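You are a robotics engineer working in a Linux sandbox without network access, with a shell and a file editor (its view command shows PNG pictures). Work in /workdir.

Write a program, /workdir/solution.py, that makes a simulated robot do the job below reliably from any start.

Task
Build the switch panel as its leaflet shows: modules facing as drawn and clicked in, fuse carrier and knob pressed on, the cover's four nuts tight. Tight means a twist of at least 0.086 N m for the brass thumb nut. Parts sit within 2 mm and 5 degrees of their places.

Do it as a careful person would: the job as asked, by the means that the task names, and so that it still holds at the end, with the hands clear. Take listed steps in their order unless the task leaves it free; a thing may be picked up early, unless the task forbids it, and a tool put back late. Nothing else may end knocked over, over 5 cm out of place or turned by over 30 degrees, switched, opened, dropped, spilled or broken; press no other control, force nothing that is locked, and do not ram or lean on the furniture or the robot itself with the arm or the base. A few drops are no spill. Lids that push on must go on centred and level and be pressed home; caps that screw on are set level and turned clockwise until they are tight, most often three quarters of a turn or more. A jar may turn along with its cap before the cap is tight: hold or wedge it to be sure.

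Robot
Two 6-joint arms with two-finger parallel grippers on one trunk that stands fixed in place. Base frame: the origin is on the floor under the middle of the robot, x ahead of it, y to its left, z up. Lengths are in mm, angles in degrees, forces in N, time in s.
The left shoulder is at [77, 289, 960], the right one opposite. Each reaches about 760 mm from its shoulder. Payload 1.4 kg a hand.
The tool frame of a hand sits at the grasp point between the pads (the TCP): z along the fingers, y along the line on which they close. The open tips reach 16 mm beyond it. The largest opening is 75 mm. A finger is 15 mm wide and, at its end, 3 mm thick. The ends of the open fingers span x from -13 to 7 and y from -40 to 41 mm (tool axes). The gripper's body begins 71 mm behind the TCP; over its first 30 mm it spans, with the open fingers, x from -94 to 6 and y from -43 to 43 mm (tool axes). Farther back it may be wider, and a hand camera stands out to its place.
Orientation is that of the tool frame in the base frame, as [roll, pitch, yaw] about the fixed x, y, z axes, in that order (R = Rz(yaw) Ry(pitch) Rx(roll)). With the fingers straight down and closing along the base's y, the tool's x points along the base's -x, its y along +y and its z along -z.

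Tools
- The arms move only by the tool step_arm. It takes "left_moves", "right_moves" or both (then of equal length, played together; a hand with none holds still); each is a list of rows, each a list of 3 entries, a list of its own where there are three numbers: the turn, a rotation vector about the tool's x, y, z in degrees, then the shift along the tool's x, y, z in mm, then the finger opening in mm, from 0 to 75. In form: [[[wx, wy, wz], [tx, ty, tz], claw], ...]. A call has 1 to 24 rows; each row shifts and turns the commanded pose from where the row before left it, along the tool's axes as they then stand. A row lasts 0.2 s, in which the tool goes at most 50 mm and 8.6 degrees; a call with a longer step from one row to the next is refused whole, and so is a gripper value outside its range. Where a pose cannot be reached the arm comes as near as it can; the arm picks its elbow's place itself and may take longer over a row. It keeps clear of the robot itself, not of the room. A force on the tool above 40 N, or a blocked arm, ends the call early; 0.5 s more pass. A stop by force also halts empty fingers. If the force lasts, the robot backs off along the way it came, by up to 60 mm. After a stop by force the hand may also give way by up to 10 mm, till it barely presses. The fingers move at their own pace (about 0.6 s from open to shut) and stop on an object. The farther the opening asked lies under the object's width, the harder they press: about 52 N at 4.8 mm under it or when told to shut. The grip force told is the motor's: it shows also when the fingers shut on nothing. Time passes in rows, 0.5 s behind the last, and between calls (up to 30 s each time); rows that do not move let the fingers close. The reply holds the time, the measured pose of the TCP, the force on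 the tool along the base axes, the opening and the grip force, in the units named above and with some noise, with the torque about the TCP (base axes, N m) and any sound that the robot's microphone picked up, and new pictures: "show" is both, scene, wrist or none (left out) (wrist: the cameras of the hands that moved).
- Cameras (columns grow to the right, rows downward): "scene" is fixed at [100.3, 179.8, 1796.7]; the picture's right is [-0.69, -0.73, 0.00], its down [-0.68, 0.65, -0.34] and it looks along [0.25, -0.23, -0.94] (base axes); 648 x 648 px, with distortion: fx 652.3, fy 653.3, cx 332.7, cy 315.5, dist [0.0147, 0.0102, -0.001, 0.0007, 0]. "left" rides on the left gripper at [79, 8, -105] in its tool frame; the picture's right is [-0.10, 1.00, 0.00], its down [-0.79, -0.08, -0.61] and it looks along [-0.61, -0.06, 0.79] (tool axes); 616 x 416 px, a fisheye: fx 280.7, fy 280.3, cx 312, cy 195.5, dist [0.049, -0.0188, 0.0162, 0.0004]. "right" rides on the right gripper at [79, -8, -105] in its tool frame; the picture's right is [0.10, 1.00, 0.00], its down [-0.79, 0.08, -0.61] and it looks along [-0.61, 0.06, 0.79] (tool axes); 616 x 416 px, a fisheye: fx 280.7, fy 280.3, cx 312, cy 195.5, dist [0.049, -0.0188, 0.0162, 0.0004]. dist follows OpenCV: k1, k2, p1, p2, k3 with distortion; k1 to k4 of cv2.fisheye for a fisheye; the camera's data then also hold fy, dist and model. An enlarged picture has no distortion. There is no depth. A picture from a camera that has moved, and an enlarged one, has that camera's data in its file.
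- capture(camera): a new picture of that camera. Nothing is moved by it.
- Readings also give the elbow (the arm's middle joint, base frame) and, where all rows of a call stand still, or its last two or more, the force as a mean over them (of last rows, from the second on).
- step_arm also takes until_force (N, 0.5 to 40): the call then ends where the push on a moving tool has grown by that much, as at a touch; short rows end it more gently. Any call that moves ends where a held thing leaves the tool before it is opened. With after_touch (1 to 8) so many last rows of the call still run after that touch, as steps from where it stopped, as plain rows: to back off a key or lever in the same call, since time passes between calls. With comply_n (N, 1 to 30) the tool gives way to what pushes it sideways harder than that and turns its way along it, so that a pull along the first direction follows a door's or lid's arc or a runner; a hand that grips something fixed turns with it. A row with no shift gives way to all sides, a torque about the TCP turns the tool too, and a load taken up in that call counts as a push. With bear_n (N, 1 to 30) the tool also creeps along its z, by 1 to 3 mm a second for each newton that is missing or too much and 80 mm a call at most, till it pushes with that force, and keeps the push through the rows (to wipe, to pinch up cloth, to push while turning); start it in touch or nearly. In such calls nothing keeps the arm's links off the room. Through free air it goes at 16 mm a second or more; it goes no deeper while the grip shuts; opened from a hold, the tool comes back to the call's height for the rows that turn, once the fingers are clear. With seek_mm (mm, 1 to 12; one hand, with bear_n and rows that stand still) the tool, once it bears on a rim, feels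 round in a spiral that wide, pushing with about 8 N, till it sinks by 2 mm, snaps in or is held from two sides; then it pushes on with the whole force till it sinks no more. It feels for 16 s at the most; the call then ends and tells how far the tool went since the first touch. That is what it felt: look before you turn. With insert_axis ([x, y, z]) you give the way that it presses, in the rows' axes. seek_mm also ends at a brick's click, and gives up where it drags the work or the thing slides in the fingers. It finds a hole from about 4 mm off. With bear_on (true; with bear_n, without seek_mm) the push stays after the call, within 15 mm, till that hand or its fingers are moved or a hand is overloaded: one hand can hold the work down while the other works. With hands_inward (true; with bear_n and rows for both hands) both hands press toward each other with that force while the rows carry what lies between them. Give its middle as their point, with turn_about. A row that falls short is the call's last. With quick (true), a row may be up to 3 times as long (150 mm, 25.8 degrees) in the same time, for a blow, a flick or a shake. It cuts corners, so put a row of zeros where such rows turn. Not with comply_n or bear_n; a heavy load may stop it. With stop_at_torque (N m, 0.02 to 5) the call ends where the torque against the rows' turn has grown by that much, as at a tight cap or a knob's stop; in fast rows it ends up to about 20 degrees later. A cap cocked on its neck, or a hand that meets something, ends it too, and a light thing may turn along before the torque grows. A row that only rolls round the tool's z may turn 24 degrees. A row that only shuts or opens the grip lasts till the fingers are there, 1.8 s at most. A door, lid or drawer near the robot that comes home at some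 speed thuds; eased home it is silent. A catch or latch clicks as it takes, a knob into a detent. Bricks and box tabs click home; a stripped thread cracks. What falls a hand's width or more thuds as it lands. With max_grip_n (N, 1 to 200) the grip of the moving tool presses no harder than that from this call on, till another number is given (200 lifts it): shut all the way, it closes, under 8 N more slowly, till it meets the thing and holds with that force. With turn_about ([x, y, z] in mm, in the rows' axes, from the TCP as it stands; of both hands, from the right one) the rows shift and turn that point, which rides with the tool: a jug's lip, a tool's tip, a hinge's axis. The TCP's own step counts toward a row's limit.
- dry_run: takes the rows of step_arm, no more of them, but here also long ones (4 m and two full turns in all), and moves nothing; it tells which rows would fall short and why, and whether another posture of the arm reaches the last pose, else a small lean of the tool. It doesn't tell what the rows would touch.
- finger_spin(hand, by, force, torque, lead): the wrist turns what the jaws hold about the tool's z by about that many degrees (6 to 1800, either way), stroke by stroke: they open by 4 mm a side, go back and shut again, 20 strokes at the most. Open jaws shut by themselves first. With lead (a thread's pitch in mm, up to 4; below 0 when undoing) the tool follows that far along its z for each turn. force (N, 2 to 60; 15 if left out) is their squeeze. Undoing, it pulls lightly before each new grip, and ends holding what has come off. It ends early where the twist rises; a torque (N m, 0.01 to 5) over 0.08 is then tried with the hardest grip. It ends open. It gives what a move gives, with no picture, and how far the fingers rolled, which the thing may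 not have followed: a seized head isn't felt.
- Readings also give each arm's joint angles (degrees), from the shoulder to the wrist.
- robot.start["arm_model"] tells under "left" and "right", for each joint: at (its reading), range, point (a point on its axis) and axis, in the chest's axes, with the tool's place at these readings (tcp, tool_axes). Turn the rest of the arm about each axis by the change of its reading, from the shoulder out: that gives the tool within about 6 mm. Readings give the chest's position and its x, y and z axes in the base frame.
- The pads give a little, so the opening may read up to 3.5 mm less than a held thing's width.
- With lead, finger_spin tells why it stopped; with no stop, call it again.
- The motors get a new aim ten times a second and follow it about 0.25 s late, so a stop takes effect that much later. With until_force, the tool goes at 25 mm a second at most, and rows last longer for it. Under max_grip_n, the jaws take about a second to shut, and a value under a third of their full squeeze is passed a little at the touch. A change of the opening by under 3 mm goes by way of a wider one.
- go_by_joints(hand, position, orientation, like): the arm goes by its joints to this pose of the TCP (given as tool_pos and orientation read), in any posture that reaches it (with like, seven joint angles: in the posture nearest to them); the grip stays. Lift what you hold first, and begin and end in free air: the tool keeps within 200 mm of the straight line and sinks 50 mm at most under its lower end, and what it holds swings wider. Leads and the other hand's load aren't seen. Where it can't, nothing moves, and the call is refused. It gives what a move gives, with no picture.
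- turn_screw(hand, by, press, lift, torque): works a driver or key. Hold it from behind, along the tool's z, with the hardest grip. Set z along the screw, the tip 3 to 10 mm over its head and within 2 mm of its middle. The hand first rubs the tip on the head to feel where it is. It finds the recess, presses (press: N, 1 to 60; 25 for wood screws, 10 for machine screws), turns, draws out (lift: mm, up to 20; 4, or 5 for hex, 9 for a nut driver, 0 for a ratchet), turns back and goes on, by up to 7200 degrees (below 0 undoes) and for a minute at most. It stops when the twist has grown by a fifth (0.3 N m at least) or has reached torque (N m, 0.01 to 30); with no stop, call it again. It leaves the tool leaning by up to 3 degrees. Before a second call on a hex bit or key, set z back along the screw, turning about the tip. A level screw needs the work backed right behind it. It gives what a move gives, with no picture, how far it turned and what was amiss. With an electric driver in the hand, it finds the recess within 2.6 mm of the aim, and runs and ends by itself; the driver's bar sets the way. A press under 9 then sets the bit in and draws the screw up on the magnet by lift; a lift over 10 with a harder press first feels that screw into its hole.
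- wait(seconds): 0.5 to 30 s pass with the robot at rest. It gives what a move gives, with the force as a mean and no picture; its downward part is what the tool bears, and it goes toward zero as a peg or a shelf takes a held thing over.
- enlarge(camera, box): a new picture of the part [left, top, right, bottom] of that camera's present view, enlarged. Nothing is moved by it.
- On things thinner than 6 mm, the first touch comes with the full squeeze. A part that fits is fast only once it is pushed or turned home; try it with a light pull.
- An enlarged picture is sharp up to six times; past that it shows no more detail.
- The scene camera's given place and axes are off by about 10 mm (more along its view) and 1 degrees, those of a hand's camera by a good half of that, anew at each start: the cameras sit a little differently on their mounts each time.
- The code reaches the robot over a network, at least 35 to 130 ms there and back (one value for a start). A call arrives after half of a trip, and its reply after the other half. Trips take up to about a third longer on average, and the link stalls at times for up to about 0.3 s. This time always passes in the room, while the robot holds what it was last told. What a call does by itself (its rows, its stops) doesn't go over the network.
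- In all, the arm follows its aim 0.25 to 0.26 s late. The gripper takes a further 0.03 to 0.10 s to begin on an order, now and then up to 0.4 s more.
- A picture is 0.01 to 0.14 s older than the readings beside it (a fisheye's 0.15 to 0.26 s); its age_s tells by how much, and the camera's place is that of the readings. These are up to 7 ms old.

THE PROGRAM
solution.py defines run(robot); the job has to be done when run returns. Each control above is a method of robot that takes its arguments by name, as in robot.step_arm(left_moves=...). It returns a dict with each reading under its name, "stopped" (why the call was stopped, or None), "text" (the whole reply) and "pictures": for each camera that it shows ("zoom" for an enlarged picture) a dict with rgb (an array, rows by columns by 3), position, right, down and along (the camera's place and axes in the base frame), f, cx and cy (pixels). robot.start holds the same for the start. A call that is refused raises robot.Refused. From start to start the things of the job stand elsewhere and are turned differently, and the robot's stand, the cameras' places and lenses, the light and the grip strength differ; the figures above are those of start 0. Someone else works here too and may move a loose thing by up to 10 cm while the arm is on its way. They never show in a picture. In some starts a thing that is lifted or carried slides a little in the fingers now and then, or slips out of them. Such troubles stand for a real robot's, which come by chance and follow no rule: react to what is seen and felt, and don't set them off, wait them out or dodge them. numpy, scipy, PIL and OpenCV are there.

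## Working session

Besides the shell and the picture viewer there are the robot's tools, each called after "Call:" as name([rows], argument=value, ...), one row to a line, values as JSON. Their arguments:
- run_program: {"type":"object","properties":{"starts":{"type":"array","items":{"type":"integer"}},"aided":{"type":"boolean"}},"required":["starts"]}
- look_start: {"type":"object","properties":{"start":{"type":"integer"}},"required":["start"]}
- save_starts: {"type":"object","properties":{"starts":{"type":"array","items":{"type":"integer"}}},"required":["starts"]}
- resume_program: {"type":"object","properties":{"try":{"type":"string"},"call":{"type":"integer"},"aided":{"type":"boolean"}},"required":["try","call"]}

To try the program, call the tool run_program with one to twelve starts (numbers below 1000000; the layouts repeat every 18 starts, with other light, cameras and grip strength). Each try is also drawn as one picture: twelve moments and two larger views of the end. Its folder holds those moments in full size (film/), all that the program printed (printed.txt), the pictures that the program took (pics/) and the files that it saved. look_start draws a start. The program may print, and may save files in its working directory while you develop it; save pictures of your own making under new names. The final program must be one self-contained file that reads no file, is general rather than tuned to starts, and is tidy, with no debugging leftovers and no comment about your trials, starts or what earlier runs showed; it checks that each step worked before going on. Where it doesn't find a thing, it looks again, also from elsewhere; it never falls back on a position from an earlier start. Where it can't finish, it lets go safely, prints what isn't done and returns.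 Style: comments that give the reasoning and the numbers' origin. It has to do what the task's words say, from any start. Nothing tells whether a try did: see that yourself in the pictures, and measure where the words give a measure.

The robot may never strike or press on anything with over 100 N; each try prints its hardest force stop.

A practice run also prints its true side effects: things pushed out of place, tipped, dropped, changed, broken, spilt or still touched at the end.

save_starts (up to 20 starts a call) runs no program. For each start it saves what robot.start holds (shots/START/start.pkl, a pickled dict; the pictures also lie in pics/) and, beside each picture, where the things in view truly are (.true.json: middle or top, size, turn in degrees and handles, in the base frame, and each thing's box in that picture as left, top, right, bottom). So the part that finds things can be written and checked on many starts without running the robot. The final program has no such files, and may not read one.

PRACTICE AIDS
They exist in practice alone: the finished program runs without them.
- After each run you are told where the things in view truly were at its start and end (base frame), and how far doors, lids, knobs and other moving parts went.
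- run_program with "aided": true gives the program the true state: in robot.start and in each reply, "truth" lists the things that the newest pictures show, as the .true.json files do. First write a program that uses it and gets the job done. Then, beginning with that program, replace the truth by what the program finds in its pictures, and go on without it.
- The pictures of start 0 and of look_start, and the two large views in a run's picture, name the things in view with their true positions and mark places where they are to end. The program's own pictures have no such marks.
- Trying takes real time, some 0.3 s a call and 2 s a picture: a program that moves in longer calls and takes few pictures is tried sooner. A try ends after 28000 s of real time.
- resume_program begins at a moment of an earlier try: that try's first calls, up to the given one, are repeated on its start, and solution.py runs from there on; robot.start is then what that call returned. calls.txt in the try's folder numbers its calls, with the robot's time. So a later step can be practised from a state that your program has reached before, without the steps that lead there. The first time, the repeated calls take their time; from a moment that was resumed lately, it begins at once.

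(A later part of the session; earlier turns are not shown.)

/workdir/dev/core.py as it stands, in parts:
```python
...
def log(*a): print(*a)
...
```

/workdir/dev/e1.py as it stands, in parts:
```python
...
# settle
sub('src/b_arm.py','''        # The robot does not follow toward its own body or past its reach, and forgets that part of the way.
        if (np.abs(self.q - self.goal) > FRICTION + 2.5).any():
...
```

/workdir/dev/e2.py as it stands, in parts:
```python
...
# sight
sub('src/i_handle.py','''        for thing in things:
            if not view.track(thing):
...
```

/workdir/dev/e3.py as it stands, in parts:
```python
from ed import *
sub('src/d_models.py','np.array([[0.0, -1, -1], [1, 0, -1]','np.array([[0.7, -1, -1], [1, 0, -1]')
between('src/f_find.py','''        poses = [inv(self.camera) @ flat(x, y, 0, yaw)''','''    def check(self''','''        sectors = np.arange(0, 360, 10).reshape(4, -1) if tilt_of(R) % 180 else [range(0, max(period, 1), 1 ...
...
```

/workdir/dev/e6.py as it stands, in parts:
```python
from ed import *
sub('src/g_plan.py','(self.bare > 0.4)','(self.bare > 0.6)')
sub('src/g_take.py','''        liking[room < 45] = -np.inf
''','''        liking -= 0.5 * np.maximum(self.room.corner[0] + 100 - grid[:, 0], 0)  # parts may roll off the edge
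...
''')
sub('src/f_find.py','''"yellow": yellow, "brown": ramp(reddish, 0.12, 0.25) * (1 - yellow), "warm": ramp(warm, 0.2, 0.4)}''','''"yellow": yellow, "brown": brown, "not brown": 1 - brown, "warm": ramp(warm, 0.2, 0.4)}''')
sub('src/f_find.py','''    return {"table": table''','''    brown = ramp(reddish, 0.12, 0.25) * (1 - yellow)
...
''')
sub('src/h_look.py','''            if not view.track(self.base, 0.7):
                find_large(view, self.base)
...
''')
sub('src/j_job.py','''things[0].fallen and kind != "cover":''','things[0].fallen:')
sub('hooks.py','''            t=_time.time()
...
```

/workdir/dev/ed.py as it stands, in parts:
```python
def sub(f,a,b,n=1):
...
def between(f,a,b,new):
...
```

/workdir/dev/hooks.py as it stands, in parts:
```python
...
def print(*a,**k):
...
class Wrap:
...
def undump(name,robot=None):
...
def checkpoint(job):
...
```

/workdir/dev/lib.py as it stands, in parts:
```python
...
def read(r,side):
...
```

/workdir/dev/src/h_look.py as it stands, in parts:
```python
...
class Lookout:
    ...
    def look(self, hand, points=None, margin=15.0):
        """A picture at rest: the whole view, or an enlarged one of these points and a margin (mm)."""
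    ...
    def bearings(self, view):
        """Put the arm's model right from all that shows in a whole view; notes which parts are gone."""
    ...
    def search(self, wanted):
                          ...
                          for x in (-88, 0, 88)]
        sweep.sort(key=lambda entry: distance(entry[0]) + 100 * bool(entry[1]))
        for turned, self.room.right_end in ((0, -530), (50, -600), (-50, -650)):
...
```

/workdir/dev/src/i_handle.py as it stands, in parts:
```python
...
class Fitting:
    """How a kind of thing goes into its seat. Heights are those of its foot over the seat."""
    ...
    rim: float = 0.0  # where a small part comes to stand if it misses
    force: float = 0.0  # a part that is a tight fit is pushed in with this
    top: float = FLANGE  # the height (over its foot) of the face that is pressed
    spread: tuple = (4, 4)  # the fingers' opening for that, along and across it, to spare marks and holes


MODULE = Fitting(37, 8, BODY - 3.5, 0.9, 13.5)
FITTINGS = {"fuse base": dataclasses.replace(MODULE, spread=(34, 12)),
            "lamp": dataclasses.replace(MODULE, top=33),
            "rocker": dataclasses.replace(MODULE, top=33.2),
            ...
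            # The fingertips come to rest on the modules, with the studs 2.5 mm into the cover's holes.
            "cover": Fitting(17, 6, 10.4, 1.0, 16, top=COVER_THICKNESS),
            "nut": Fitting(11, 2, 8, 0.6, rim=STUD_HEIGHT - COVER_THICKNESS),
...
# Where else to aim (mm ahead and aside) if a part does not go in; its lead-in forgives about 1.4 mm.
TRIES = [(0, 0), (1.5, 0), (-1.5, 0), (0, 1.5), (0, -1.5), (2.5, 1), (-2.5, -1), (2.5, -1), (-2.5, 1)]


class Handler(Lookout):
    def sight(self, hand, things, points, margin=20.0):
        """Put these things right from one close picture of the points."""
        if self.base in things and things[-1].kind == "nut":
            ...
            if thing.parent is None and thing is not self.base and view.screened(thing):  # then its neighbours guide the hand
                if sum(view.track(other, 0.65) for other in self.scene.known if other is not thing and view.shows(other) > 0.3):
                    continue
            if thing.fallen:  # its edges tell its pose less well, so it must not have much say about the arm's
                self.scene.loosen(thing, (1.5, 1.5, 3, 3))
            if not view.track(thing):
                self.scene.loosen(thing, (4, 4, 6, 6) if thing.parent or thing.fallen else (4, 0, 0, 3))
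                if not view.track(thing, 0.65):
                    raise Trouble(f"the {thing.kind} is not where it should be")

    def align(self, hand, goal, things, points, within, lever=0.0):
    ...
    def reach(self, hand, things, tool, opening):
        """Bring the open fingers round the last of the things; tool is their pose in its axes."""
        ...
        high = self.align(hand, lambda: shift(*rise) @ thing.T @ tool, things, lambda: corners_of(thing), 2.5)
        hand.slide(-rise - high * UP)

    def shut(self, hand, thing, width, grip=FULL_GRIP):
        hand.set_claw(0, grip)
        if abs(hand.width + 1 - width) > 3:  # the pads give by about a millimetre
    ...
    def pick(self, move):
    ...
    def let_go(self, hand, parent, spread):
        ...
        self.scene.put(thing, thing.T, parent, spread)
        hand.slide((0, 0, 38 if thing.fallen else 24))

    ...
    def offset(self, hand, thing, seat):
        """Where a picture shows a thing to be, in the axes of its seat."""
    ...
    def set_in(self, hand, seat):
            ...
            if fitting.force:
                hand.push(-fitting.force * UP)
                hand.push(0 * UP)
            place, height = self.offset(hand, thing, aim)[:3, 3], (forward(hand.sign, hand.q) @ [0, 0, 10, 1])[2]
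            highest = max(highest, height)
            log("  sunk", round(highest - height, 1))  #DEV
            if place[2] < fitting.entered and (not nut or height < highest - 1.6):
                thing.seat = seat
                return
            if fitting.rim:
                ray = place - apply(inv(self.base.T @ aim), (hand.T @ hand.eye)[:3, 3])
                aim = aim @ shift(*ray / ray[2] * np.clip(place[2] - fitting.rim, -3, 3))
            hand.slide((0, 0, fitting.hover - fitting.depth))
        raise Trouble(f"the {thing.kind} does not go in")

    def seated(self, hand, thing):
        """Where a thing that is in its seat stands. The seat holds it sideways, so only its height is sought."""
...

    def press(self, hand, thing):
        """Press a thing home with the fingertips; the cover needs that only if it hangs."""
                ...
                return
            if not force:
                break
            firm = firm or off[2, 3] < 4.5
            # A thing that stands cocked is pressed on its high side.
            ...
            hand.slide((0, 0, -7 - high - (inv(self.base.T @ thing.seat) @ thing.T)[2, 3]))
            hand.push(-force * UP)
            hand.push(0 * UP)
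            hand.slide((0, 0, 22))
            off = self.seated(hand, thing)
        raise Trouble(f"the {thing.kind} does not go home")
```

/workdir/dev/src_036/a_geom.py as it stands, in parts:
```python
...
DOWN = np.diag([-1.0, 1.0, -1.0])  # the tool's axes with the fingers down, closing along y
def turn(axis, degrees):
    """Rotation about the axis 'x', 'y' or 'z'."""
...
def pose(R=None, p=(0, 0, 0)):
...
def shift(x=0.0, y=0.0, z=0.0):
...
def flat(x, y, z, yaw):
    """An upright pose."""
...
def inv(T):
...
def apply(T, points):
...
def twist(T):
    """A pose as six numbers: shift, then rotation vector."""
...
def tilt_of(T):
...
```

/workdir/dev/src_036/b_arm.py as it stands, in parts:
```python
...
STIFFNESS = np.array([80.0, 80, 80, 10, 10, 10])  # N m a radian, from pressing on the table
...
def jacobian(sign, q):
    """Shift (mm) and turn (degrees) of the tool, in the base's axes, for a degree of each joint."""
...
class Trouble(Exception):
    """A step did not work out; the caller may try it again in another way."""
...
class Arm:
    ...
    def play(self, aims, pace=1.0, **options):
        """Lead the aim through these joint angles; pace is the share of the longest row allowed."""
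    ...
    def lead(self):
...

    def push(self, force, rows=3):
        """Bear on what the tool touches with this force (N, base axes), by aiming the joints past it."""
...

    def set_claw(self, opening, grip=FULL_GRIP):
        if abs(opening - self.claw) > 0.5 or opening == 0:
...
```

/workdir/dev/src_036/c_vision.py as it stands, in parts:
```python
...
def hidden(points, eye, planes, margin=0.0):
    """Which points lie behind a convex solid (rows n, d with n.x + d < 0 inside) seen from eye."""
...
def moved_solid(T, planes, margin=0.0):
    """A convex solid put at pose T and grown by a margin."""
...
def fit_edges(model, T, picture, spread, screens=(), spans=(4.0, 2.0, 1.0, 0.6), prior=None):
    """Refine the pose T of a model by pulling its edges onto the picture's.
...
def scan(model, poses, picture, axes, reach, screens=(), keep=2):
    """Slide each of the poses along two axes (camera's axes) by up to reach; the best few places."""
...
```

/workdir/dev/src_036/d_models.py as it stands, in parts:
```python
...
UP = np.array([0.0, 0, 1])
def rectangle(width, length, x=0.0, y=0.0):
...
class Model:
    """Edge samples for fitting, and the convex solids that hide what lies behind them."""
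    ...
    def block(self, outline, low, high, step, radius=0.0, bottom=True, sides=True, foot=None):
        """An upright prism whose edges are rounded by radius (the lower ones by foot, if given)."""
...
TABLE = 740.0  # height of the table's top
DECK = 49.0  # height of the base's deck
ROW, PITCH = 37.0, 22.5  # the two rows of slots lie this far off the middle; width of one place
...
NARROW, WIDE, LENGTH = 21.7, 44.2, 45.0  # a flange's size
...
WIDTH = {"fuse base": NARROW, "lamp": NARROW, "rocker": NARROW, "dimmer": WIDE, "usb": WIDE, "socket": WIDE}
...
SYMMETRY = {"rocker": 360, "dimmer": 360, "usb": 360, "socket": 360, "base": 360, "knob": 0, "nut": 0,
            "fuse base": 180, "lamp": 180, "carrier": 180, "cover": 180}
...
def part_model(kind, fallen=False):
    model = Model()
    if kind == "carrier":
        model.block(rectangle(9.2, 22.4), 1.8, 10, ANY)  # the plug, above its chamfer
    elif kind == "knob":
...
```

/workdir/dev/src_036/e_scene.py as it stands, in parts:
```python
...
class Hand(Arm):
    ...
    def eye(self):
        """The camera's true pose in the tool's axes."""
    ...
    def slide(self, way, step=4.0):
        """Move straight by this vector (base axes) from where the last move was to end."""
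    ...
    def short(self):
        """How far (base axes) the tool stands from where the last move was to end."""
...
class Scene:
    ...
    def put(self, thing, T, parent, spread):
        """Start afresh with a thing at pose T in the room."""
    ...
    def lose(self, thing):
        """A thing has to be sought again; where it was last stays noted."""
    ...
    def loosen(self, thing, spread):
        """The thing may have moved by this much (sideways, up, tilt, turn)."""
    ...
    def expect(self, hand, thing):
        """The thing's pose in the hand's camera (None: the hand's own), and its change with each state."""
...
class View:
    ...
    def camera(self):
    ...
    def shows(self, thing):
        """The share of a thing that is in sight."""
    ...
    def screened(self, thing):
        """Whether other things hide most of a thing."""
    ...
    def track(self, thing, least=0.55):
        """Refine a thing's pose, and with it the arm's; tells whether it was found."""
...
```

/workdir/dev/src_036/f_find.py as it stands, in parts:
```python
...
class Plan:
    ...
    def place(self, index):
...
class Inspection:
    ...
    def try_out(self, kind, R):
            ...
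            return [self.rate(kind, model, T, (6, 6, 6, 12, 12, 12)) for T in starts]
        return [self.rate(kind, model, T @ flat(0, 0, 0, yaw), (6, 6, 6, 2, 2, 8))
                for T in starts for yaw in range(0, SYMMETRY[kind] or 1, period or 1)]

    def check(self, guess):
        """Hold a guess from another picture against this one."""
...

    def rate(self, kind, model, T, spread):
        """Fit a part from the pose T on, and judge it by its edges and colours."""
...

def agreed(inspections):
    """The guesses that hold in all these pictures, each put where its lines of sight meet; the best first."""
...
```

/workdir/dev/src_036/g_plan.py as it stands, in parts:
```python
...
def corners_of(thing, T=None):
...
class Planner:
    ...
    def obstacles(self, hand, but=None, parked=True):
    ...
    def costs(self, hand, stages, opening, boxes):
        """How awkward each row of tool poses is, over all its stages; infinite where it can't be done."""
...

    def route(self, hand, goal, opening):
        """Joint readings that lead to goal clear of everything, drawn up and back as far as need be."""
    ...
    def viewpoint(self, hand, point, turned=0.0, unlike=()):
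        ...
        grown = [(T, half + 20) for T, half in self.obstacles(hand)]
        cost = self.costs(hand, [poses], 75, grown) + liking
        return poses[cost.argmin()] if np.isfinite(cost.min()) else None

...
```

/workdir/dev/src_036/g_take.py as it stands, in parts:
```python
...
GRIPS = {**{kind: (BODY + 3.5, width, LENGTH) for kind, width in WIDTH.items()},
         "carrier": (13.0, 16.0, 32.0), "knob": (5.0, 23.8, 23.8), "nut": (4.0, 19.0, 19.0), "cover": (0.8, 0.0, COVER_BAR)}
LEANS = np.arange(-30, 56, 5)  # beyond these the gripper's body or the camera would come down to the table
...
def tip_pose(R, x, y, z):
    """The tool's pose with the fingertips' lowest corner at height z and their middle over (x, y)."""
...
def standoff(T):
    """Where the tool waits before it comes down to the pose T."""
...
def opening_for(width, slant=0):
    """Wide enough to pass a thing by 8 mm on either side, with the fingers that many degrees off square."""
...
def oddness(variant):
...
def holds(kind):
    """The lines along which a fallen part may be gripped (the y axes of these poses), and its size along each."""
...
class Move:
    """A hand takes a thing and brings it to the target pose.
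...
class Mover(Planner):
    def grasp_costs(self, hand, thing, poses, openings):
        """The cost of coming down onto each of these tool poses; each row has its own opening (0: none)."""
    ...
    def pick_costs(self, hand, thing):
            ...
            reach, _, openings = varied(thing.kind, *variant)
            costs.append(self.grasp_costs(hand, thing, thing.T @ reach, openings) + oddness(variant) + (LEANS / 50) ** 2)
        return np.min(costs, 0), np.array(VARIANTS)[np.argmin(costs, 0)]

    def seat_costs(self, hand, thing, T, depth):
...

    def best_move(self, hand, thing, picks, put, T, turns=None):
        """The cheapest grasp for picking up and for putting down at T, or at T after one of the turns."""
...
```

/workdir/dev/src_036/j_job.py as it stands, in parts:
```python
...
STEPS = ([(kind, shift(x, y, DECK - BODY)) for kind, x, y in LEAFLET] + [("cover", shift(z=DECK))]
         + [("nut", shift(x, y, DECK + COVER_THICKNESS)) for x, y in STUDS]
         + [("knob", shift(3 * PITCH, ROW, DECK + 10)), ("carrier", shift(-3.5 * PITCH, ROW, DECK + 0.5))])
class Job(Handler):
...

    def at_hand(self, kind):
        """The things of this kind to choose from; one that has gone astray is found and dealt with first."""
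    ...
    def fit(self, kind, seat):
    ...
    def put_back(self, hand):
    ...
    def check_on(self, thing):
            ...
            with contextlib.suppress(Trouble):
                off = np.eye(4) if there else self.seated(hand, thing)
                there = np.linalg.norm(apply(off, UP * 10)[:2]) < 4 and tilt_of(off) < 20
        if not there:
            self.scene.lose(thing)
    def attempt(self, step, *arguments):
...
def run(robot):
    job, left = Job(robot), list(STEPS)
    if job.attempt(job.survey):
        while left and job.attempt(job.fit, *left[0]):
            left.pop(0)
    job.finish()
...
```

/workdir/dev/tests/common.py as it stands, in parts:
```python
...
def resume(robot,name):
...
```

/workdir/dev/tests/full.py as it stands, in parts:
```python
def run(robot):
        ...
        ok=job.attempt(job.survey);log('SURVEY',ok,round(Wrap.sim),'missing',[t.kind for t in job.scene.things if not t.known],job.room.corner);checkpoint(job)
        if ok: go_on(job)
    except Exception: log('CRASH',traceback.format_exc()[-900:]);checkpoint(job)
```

```bash
cd /workdir/dev; cp -r src src_037; cat > e7.py <<'E'
from ed import *
M,F,P,T,L,H,J='src/d_models.py','src/f_find.py','src/g_plan.py','src/g_take.py','src/h_look.py','src/i_handle.py','src/j_job.py'
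# denser carrier
sub(M,'''    model = Model()
    if kind == "carrier":
        model.block(rectangle(9.2''','''    model = Model(0.9 if kind == "carrier" else 1.5)  # the fingers leave little of the carrier in view
    if kind == "carrier":
        model.block(rectangle(9.2''')
# identification: each equal turn is sought anew
between(F,'''        return [self.rate(kind, model, T @ flat(0, 0, 0, yaw), (6, 6, 6, 2, 2, 8))''','''    def check(self, guess):''','''        return [self.rate(kind, model, T, (6, 6, 6, 2, 2, 8)) for start in starts for yaw in range(0, SYMMETRY[kind] or 1, period or 1)
                for _, T in scan(model, [start @ flat(0, 0, 0, yaw)], self.picture, self.camera[:2, :3], 10, self.screens, 1)]

''')
sub(F,'''def agreed(inspections):''','''def look_alike(view, thing):
    """The kind and the turn that a close picture bears out, if these are not what a module is taken for."""
    T, screens, width = view.scene.expect(view.hand, thing)[0], view.screens(thing), WIDTH[thing.kind]
    marks = {(kind, yaw): fit_edges(part_model(kind), T @ flat(0, 0, 0, yaw), view.picture, np.ones(6), screens, (1.5, 0.9, 0.6)).details
             for kind in WIDTH if WIDTH[kind] == width for yaw in range(0, SYMMETRY[kind], 90 if width == WIDE else 180)}
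    best = max(marks, key=marks.get)
    # Of the right marks nearly all are found, of wrong ones up to two thirds.
    return best if marks[best] > max(0.8, marks[thing.kind, 0] + 0.25) else None


def agreed(inspections):''')
# line of sight
sub(P,'''    def route(self, hand, goal, opening):''','''    def blind(self, hand, tools, point):
        """For each tool pose, whether the base would stand between the camera and a point."""
        base, eyes = self.scene.base, (np.asarray(tools) @ hand.mount)[..., :3, 3]
        behind = [hidden(eyes.reshape(-1, 3), point, moved_solid(base.T, planes)) for planes in base.model.solids]
        return np.any(behind, 0).reshape(eyes.shape[:-1]) & base.known

    def route(self, hand, goal, opening):''')
sub(P,'''        cost = self.costs(hand, [poses], 75, grown) + liking
''','''        cost = self.costs(hand, [poses], 75, grown) + liking + 8 * self.blind(hand, poses, point - 15 * UP)
''')
sub(T,'''            costs.append(self.grasp_costs(hand, thing, thing.T @ reach, openings) + oddness(variant) + (LEANS / 50) ** 2)
''','''            costs.append(self.grasp_costs(hand, thing, thing.T @ reach, openings) + oddness(variant) + (LEANS / 50) ** 2
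                         + 2 * self.blind(hand, thing.T @ reach, apply(thing.T, UP * thing.model.height / 2)))
''')
# the gap behind the base
sub(L,'''        sweep.sort(key=''','''        # Nor does one that stands in the gap behind the base.
        behind = 103 * np.sign(self.base.T[0, 1])
        sweep += [(apply(self.base.T, (x, behind, 0))[:2], [np.r_[apply(self.base.T, (x + dx, behind, 0))[:2], TABLE + 15] for dx in (-22, 22)])
                  for x in (0, -88, 88)]
        sweep.sort(key=''')
# handling
sub(H,'''    force: float = 0.0  # a part that is a tight fit is pushed in with this
''','''    force: float = 0.0  # a part that is a tight fit is pushed in with this
    catch: float = 0.0  # one that would stick half-way, and tip over there, is pushed on with this
''')
sub(H,'''dataclasses.replace(MODULE, spread=(34, 12)),
            "lamp": dataclasses.replace(MODULE, top=33),''','''dataclasses.replace(MODULE, catch=18, spread=(34, 12)),
            "lamp": dataclasses.replace(MODULE, catch=18, top=33),''')
sub(H,'Fitting(17, 6, 10.4, 1.0','Fitting(17, 6, 11.2, 1.0')
sub(H,'''(-2.5, 1)]

''','''(-2.5, 1)]
# How a module may stand in its slot: home, half-way in, or tipped till its flange meets the deck.
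STANCES = ([shift(), shift(z=13)] + [pose(turn("x", 27 * way), (0, 5.4 * way, 13)) for way in (-1, 1)]
           + [pose(turn("y", 26 * way), (-5.4 * way, 0, 13)) for way in (-1, 1)])

''')
sub(H,'''            if not view.track(thing):
                self.scene.loosen(thing, (4, 4, 6, 6) if thing.parent or thing.fallen else (4, 0, 0, 3))
                if not view.track(thing, 0.65):
                    raise Trouble(f"the {thing.kind} is not where it should be")
''','''            if not view.track(thing) and not (thing.parent is hand and view.screened(thing)):
                self.scene.loosen(thing, (4, 4, 6, 6) if thing.parent or thing.fallen else (4, 0, 0, 3))
                if not view.track(thing, 0.65):
                    raise Trouble(f"the {thing.kind} is not where it should be")
            if thing.kind in WIDTH and thing.parent is None and not thing.fallen:
                self.make_sure(view, thing)

    def make_sure(self, view, thing):
        """A module that is clicked in stays in, so its kind and facing are checked once more from close by."""
        kind, yaw = look_alike(view, thing) or (None, 0)
        others, T = [other for other in self.scene.things if other.kind == kind], thing.T @ flat(0, 0, 0, yaw)
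        if not others:
            return
        if kind != thing.kind:  # if all of that kind seem to be known, one of them is mistaken too
            for mistaken in [thing] + others * all(other.known for other in others):
                self.scene.lose(mistaken)
            thing = next(other for other in others if not other.known)
        self.scene.put(thing, T, None, (1.5, 0.1, 0.1, 2))
        raise Trouble(f"a {kind} was mistaken")
''')
sub(H,'''        hand.slide(-rise - high * UP)
''','''        hand.slide(-rise - high * UP)
        if hand.short[2] > 2.5:  # friction has held the arm up
            hand.slide(-hand.short[2] * UP)
''')
sub(H,'hand.slide((0, 0, 38 if thing.fallen else 24))','hand.slide((0, 0, 38 if thing.fallen else 30))')
sub(H,'''                hand.push(-fitting.force * UP)
                hand.push(0 * UP)
''','''                hand.bear(fitting.force)
''')
sub(H,'''            if place[2] < fitting.entered and (not nut or height < highest - 1.6):
                thing.seat = seat
                return
''','''            strayed = apply(inv(seat) @ aim, place)[:2]
            if place[2] < fitting.entered and (height < highest - 1.6 if nut else np.linalg.norm(strayed) < 2.8 or fitting.rim):
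                thing.seat = seat
                if fitting.catch:
                    hand.bear(fitting.catch)
                return
''')
sub(H,'''np.clip(place[2] - fitting.rim, -3, 3))
''','''np.clip(place[2] - fitting.rim, -3, 3))
            else:  # a larger one shows well how far it strays on its way down, and that is much alike each time
                aim = aim @ shift(*np.clip(-0.6 * strayed, -2.5, 2.5))
''')
sub(H,'''    def press(self, hand, thing):''','''    def stance(self, hand, thing):
        """The same for a thing that may have tipped over in its seat."""
        seat, shares = self.base.T @ thing.seat, []
        view = self.look(hand, corners_of(thing, seat), 35)
        for off in STANCES if thing.kind in WIDTH else STANCES[:1]:
            self.scene.put(thing, seat @ off, self.base, (0.7, 4, 2, 1))
            shares.append(view.fit(thing).share)
        log("stance", np.round(shares, 2))  #DEV
        self.scene.put(thing, seat @ STANCES[np.argmax(shares)], self.base, (0.7, 4, 2, 1))
        return self.offset(hand, thing, thing.seat)

    def press(self, hand, thing):''')
sub(H,'''            if not force:
                break
''','''            if not force or tilt_of(off) > 12:
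                break
''')
sub(H,'''            hand.push(-force * UP)
            hand.push(0 * UP)
            hand.slide((0, 0, 22))
''','''            hand.bear(force)
            hand.slide((0, 0, 27))
''')
between('src/b_arm.py','    def push(self, force, rows=3):','    def set_claw','''    def bear(self, force):
        """Bear down on what the tool touches with this force (N), by aiming the joints past it, and ease off again."""
        for newtons in (force, 0):
            torque = -newtons * jacobian(self.sign, self.q)[2] * np.degrees(1e-3)
            self.way = np.where(np.abs(torque) > 0.1, np.sign(torque), self.way)
            with contextlib.suppress(Trouble):  # a joint that stays far behind its aim counts as blocked
                self.play(np.linspace(self.aim, self.goal + self.lead() + np.degrees(torque / STIFFNESS), 4)[1:])

''')
sub(J,'''                off = np.eye(4) if there else self.seated(hand, thing)
                there = np.linalg.norm(apply(off, UP * 10)[:2]) < 4 and tilt_of(off) < 20
''','''                off = np.eye(4) if there else self.stance(hand, thing)
                if thing.kind in WIDTH and tilt_of(off) > 12:  # pressing only wedges it; it is taken out like a fallen one
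                    thing.fallen, thing.model, thing.seat = True, part_model(thing.kind, True), None
                    return self.scene.put(thing, thing.T, None, (1, 1, 2, 2))
                there = np.linalg.norm(apply(off, UP * 10)[:2]) < 4 and tilt_of(off) < 20
''')
E
python3 e7.py && python3 build.py full && grep -n "push(" src/*.py; python3 - <<'E'
exec(open('/workdir/dev/core.py').read())
import os
os.chdir('/workdir/dev')
job=undump('/workdir/runs/037_start66/job_748.pkl')
print(twist(job.base.T),job.room.corner)
for t in job.scene.things: print(t.kind,t.known,apply(inv(job.base.T),t.T[:3,3]).round(), t.T[:2,3].round())
E
```

```text
full 2522 lines
[463.75  30.32 738.99  -0.09   0.04 -89.67] [295. 490.]
base True [0. 0. 0.] [464.  30.]
cover True [-342.   53.   13.] [515. 373.]
fuse base True [459. -89.   1.] [ 378. -429.]
lamp True [169. -48.   1.] [ 417. -139.]
rocker True [438.  84.   1.] [ 551. -407.]
rocker True [386. 155.   1.] [ 621. -355.]
rocker True [242. 200.   1.] [ 665. -211.]
rocker True [238.  67.   1.] [ 532. -207.]
dimmer True [ 122. -138.    1.] [327. -92.]
usb True [ 388. -108.    0.] [ 358. -358.]
socket True [  39. -135.    1.] [329. -10.]
socket True [244. -72.   1.] [ 393. -214.]
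socket True [362.  38.   1.] [ 504. -332.]
knob True [168.  78.   1.] [ 543. -137.]
carrier True [220.  -2.   1.] [ 463. -189.]
nut True [ -51. -122.    1.] [342.  80.]
nut True [-198.  -45.    1.] [417. 228.]
nut True [-158. -111.    1.] [352. 188.]
nut False [  27. -463. -740.] [0. 0.]
```

```bash
cd /workdir/dev; cat > e8.py <<'E'
from ed import *
H,J='src/i_handle.py','src/j_job.py'
sub(H,'''                if sum(view.track(other, 0.65) for other in self.scene.known if other is not thing and view.shows(other) > 0.3):
''','''                near = [other for other in self.scene.known if other is self.base or other is not thing and view.shows(other) > 0.3]
                if sum(view.track(other, 0.65) for other in near):
''')
sub(J,'''    def at_hand(self, kind):''','''    def clear_gap(self):
        """No finger fits round a nut that stands between the base and the plinth. So the base, while it is
        still empty, is drawn forward, the nut is put where there is room, and the base is pushed back."""
        home = self.base.origin = self.base.T if self.base.origin is None else self.base.origin
        for nut in self.at_hand("nut"):
            if (np.abs(apply(inv(home), nut.T[:3, 3])[:2]) < (140, 112)).all() and not self.room.holds(nut.T[:3, 3], 25):
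                # At this lean the fingers' slanting backs pass the plinth, and their fronts need 40 mm.
                self.drag_base(home[0, 3] - 21)
                self.check_on(nut)
                if not nut.known:
                    raise Trouble("the nut behind the base is gone")
                tool, width = tip_pose(turn("y", -31) @ DOWN, *nut.T[:3, 3] + (-3, 0, 6)), GRIPS["nut"][1]
                hand, grasp, self.busy = self.planner.best_reach([tool], self.base)[0], inv(nut.T) @ tool, nut
                self.pick(Move(0, hand, nut, grasp, opening_for(width), grasp, width, None))
                self.put_back(hand)
        if self.base.moves:
            self.drag_base(home[0, 3])

    def drag_base(self, x):
        """Slide the base to this distance from the robot, with a finger in each of the two middle wide slots."""
        tools = [flat(0, -ROW, 0, heading) @ tip_pose(turn("y", -20) @ DOWN, 0, 0, DECK - 8) for heading in (90, 270)]
        for _ in range(4):
            left = x - self.base.T[0, 3]
            if abs(left) < 3:
                return
            hand, index = self.planner.best_reach(self.base.T @ tools, self.base)
            self.reach(hand, [self.base], tools[index], 30)
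            way = self.base.T[:3, 1] * np.sign(self.base.T[0, 1] * left)
            self.base.moves += 1
            with contextlib.suppress(Trouble):
                hand.slide(way * (abs(left) + 13))  # the fingers have 10 mm of play in the slots, and the arm gives
            hand.slide(-8 * way)
            hand.slide((0, 0, 45))
            self.base.local = shift(*way * abs(left)) @ self.base.T
            self.scene.loosen(self.base, (5, 0, 0, 2))
            self.bearings(self.look(hand))
            log("dragged", left, x - self.base.T[0, 3], twist(self.base.T), truth_rel(self, "nut", self.base.T[:3, 3] + [100, 0, 0]))  #DEV
        raise Trouble("the base does not slide")

    def at_hand(self, kind):''')
sub(J,'''    if job.attempt(job.survey):
''','''    if job.attempt(job.survey):
        job.attempt(job.clear_gap)
''')
sub('src/g_take.py','''    def best_move(self''','''    def best_reach(self, tools, thing):
        """The hand that can best wait over one of these tool poses at a thing, and which one."""
        hands = self.scene.hands
        costs = np.array([self.costs(hand, [standoff(np.array(tools))], 35, self.obstacles(hand, thing)) for hand in hands])
        side, index = np.unravel_index(costs.argmin(), costs.shape)
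        return hands[side], index

    def best_move(self''')
sub('tests/full.py',"        if ok: go_on(job)","        if ok: log('GAP',job.attempt(job.clear_gap));go_on(job)")
E
python3 e8.py && cat > tests/gap.py <<'E'
def run(robot):
    job=resume(robot,'../037_start66/job_748.pkl')
    try:
        ok=job.attempt(job.survey);log('SURVEY',ok,round(Wrap.sim),'missing',[t.kind for t in job.scene.things if not t.known],job.room.corner);checkpoint(job)
        log('GAP',job.attempt(job.clear_gap));checkpoint(job);go_on(job,2)
    except Exception: log('CRASH',traceback.format_exc()[-900:]);checkpoint(job)
E
cat > tests/gap2.py <<'E'
def run(robot):
    os.mkdir('views');job=Job(Wrap(robot));job.left_steps=list(STEPS)
    try:
        ok=job.attempt(job.survey);log('SURVEY',ok,round(Wrap.sim),'missing',[t.kind for t in job.scene.things if not t.known],job.room.corner);checkpoint(job)
        if ok: log('GAP',job.attempt(job.clear_gap));checkpoint(job);go_on(job,2)
    except Exception: log('CRASH',traceback.format_exc()[-900:]);checkpoint(job)
E
python3 build.py gap2
```

```text
gap2 2570 lines
```

Call:
run_program(starts=[84,102], aided=true)

```text
start 84: the program ran to its end; ended at 1326 s after 950 calls; force stops 0; side effects: none; picture: runs/038_start84/film.png
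truly, at the start (base frame, mm): yellow switch panel base middle [470.0, 37.0, 770.0], turned -90.0 degrees; brown cover plate middle [524.0, 373.0, 754.0], turned -4.0 degrees; grey fuse base middle [381.0, -432.0, 755.0], turned 83.0 degrees; red pilot lamp module middle [422.0, -140.0, 756.0], turned 73.0 degrees; rocker switch middle [628.0, -359.0, 758.0], turned -73.0 degrees; rocker switch middle [670.0, -214.0, 758.0], turned 71.0 degrees; rocker switch middle [538.0, -209.0, 758.0], turned 83.0 degrees; rocker switch middle [556.0, -411.0, 758.0], turned -90.0 degrees; dimmer module middle [332.0, -92.0, 760.0], turned -12.0 degrees; black usb module middle [361.0, -360.0, 755.0], turned 29.0 degrees; three-pin socket module middle [398.0, -216.0, 755.0], turned 66.0 degrees; three-pin socket module middle [334.0, -9.0, 755.0], turned 40.0 degrees; three-pin socket module middle [509.0, -334.0, 755.0], turned -20.0 degrees; blue fuse carrier middle [468.0, -191.0, 751.0], turned -14.0 degrees; black dimmer knob middle [548.0, -139.0, 747.0], turned -42.0 degrees; brass thumb nut middle [360.0, 188.0, 747.0], turned 119.0 degrees
truly, at the end (base frame, mm): yellow switch panel base middle [456.0, 37.0, 770.0], turned -92.0 degrees; brown cover plate middle [524.0, 373.0, 754.0], turned -4.0 degrees; grey fuse base middle [496.0, 107.0, 783.0], turned -93.0 degrees; red pilot lamp module middle [495.0, 85.0, 784.0], turned 88.0 degrees; rocker switch middle [628.0, -359.0, 758.0], turned -73.0 degrees; rocker switch middle [670.0, -214.0, 758.0], turned 71.0 degrees; rocker switch middle [538.0, -209.0, 758.0], turned 83.0 degrees; rocker switch middle [556.0, -411.0, 758.0], turned -90.0 degrees; dimmer module middle [332.0, -92.0, 760.0], turned -12.0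 degrees; black usb module middle [361.0, -360.0, 755.0], turned 29.0 degrees; three-pin socket module middle [398.0, -216.0, 755.0], turned 66.0 degrees; three-pin socket module middle [334.0, -9.0, 755.0], turned 40.0 degrees; three-pin socket module middle [509.0, -334.0, 755.0], turned -20.0 degrees; blue fuse carrier middle [468.0, -191.0, 751.0], turned -14.0 degrees; black dimmer knob middle [548.0, -139.0, 747.0], turned -42.0 degrees; brass thumb nut middle [360.0, 188.0, 747.0], turned 119.0 degrees

start 102: the program ran to its end; ended at 1137 s after 760 calls; force stops 0; side effects: none; picture: runs/038_start102/film.png
truly, at the start (base frame, mm): yellow switch panel base middle [470.0, 37.0, 770.0], turned -90.0 degrees; brown cover plate middle [524.0, 373.0, 754.0], turned -4.0 degrees; grey fuse base middle [381.0, -432.0, 755.0], turned 83.0 degrees; red pilot lamp module middle [422.0, -140.0, 756.0], turned 73.0 degrees; rocker switch middle [628.0, -359.0, 758.0], turned -73.0 degrees; rocker switch middle [670.0, -214.0, 758.0], turned 71.0 degrees; rocker switch middle [538.0, -209.0, 758.0], turned 83.0 degrees; rocker switch middle [556.0, -411.0, 758.0], turned -90.0 degrees; dimmer module middle [332.0, -92.0, 760.0], turned -12.0 degrees; black usb module middle [361.0, -360.0, 755.0], turned 29.0 degrees; three-pin socket module middle [398.0, -216.0, 755.0], turned 66.0 degrees; three-pin socket module middle [334.0, -9.0, 755.0], turned 40.0 degrees; three-pin socket module middle [509.0, -334.0, 755.0], turned -20.0 degrees; blue fuse carrier middle [468.0, -191.0, 751.0], turned -14.0 degrees; black dimmer knob middle [548.0, -139.0, 747.0], turned -42.0 degrees; brass thumb nut middle [360.0, 188.0, 747.0], turned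 119.0 degrees
truly, at the end (base frame, mm): yellow switch panel base middle [457.0, 37.0, 770.0], turned -92.0 degrees; brown cover plate middle [524.0, 373.0, 754.0], turned -4.0 degrees; grey fuse base middle [497.0, 107.0, 783.0], turned -93.0 degrees; red pilot lamp module middle [495.0, 85.0, 784.0], turned 88.0 degrees; rocker switch middle [628.0, -359.0, 758.0], turned -73.0 degrees; rocker switch middle [670.0, -214.0, 758.0], turned 71.0 degrees; rocker switch middle [538.0, -209.0, 758.0], turned 83.0 degrees; rocker switch middle [556.0, -411.0, 758.0], turned -90.0 degrees; dimmer module middle [332.0, -92.0, 760.0], turned -12.0 degrees; black usb module middle [361.0, -360.0, 755.0], turned 29.0 degrees; three-pin socket module middle [398.0, -216.0, 755.0], turned 66.0 degrees; three-pin socket module middle [334.0, -9.0, 755.0], turned 40.0 degrees; three-pin socket module middle [509.0, -334.0, 755.0], turned -20.0 degrees; blue fuse carrier middle [468.0, -191.0, 751.0], turned -14.0 degrees; black dimmer knob middle [548.0, -139.0, 747.0], turned -42.0 degrees; brass thumb nut middle [360.0, 188.0, 747.0], turned 119.0 degrees
```

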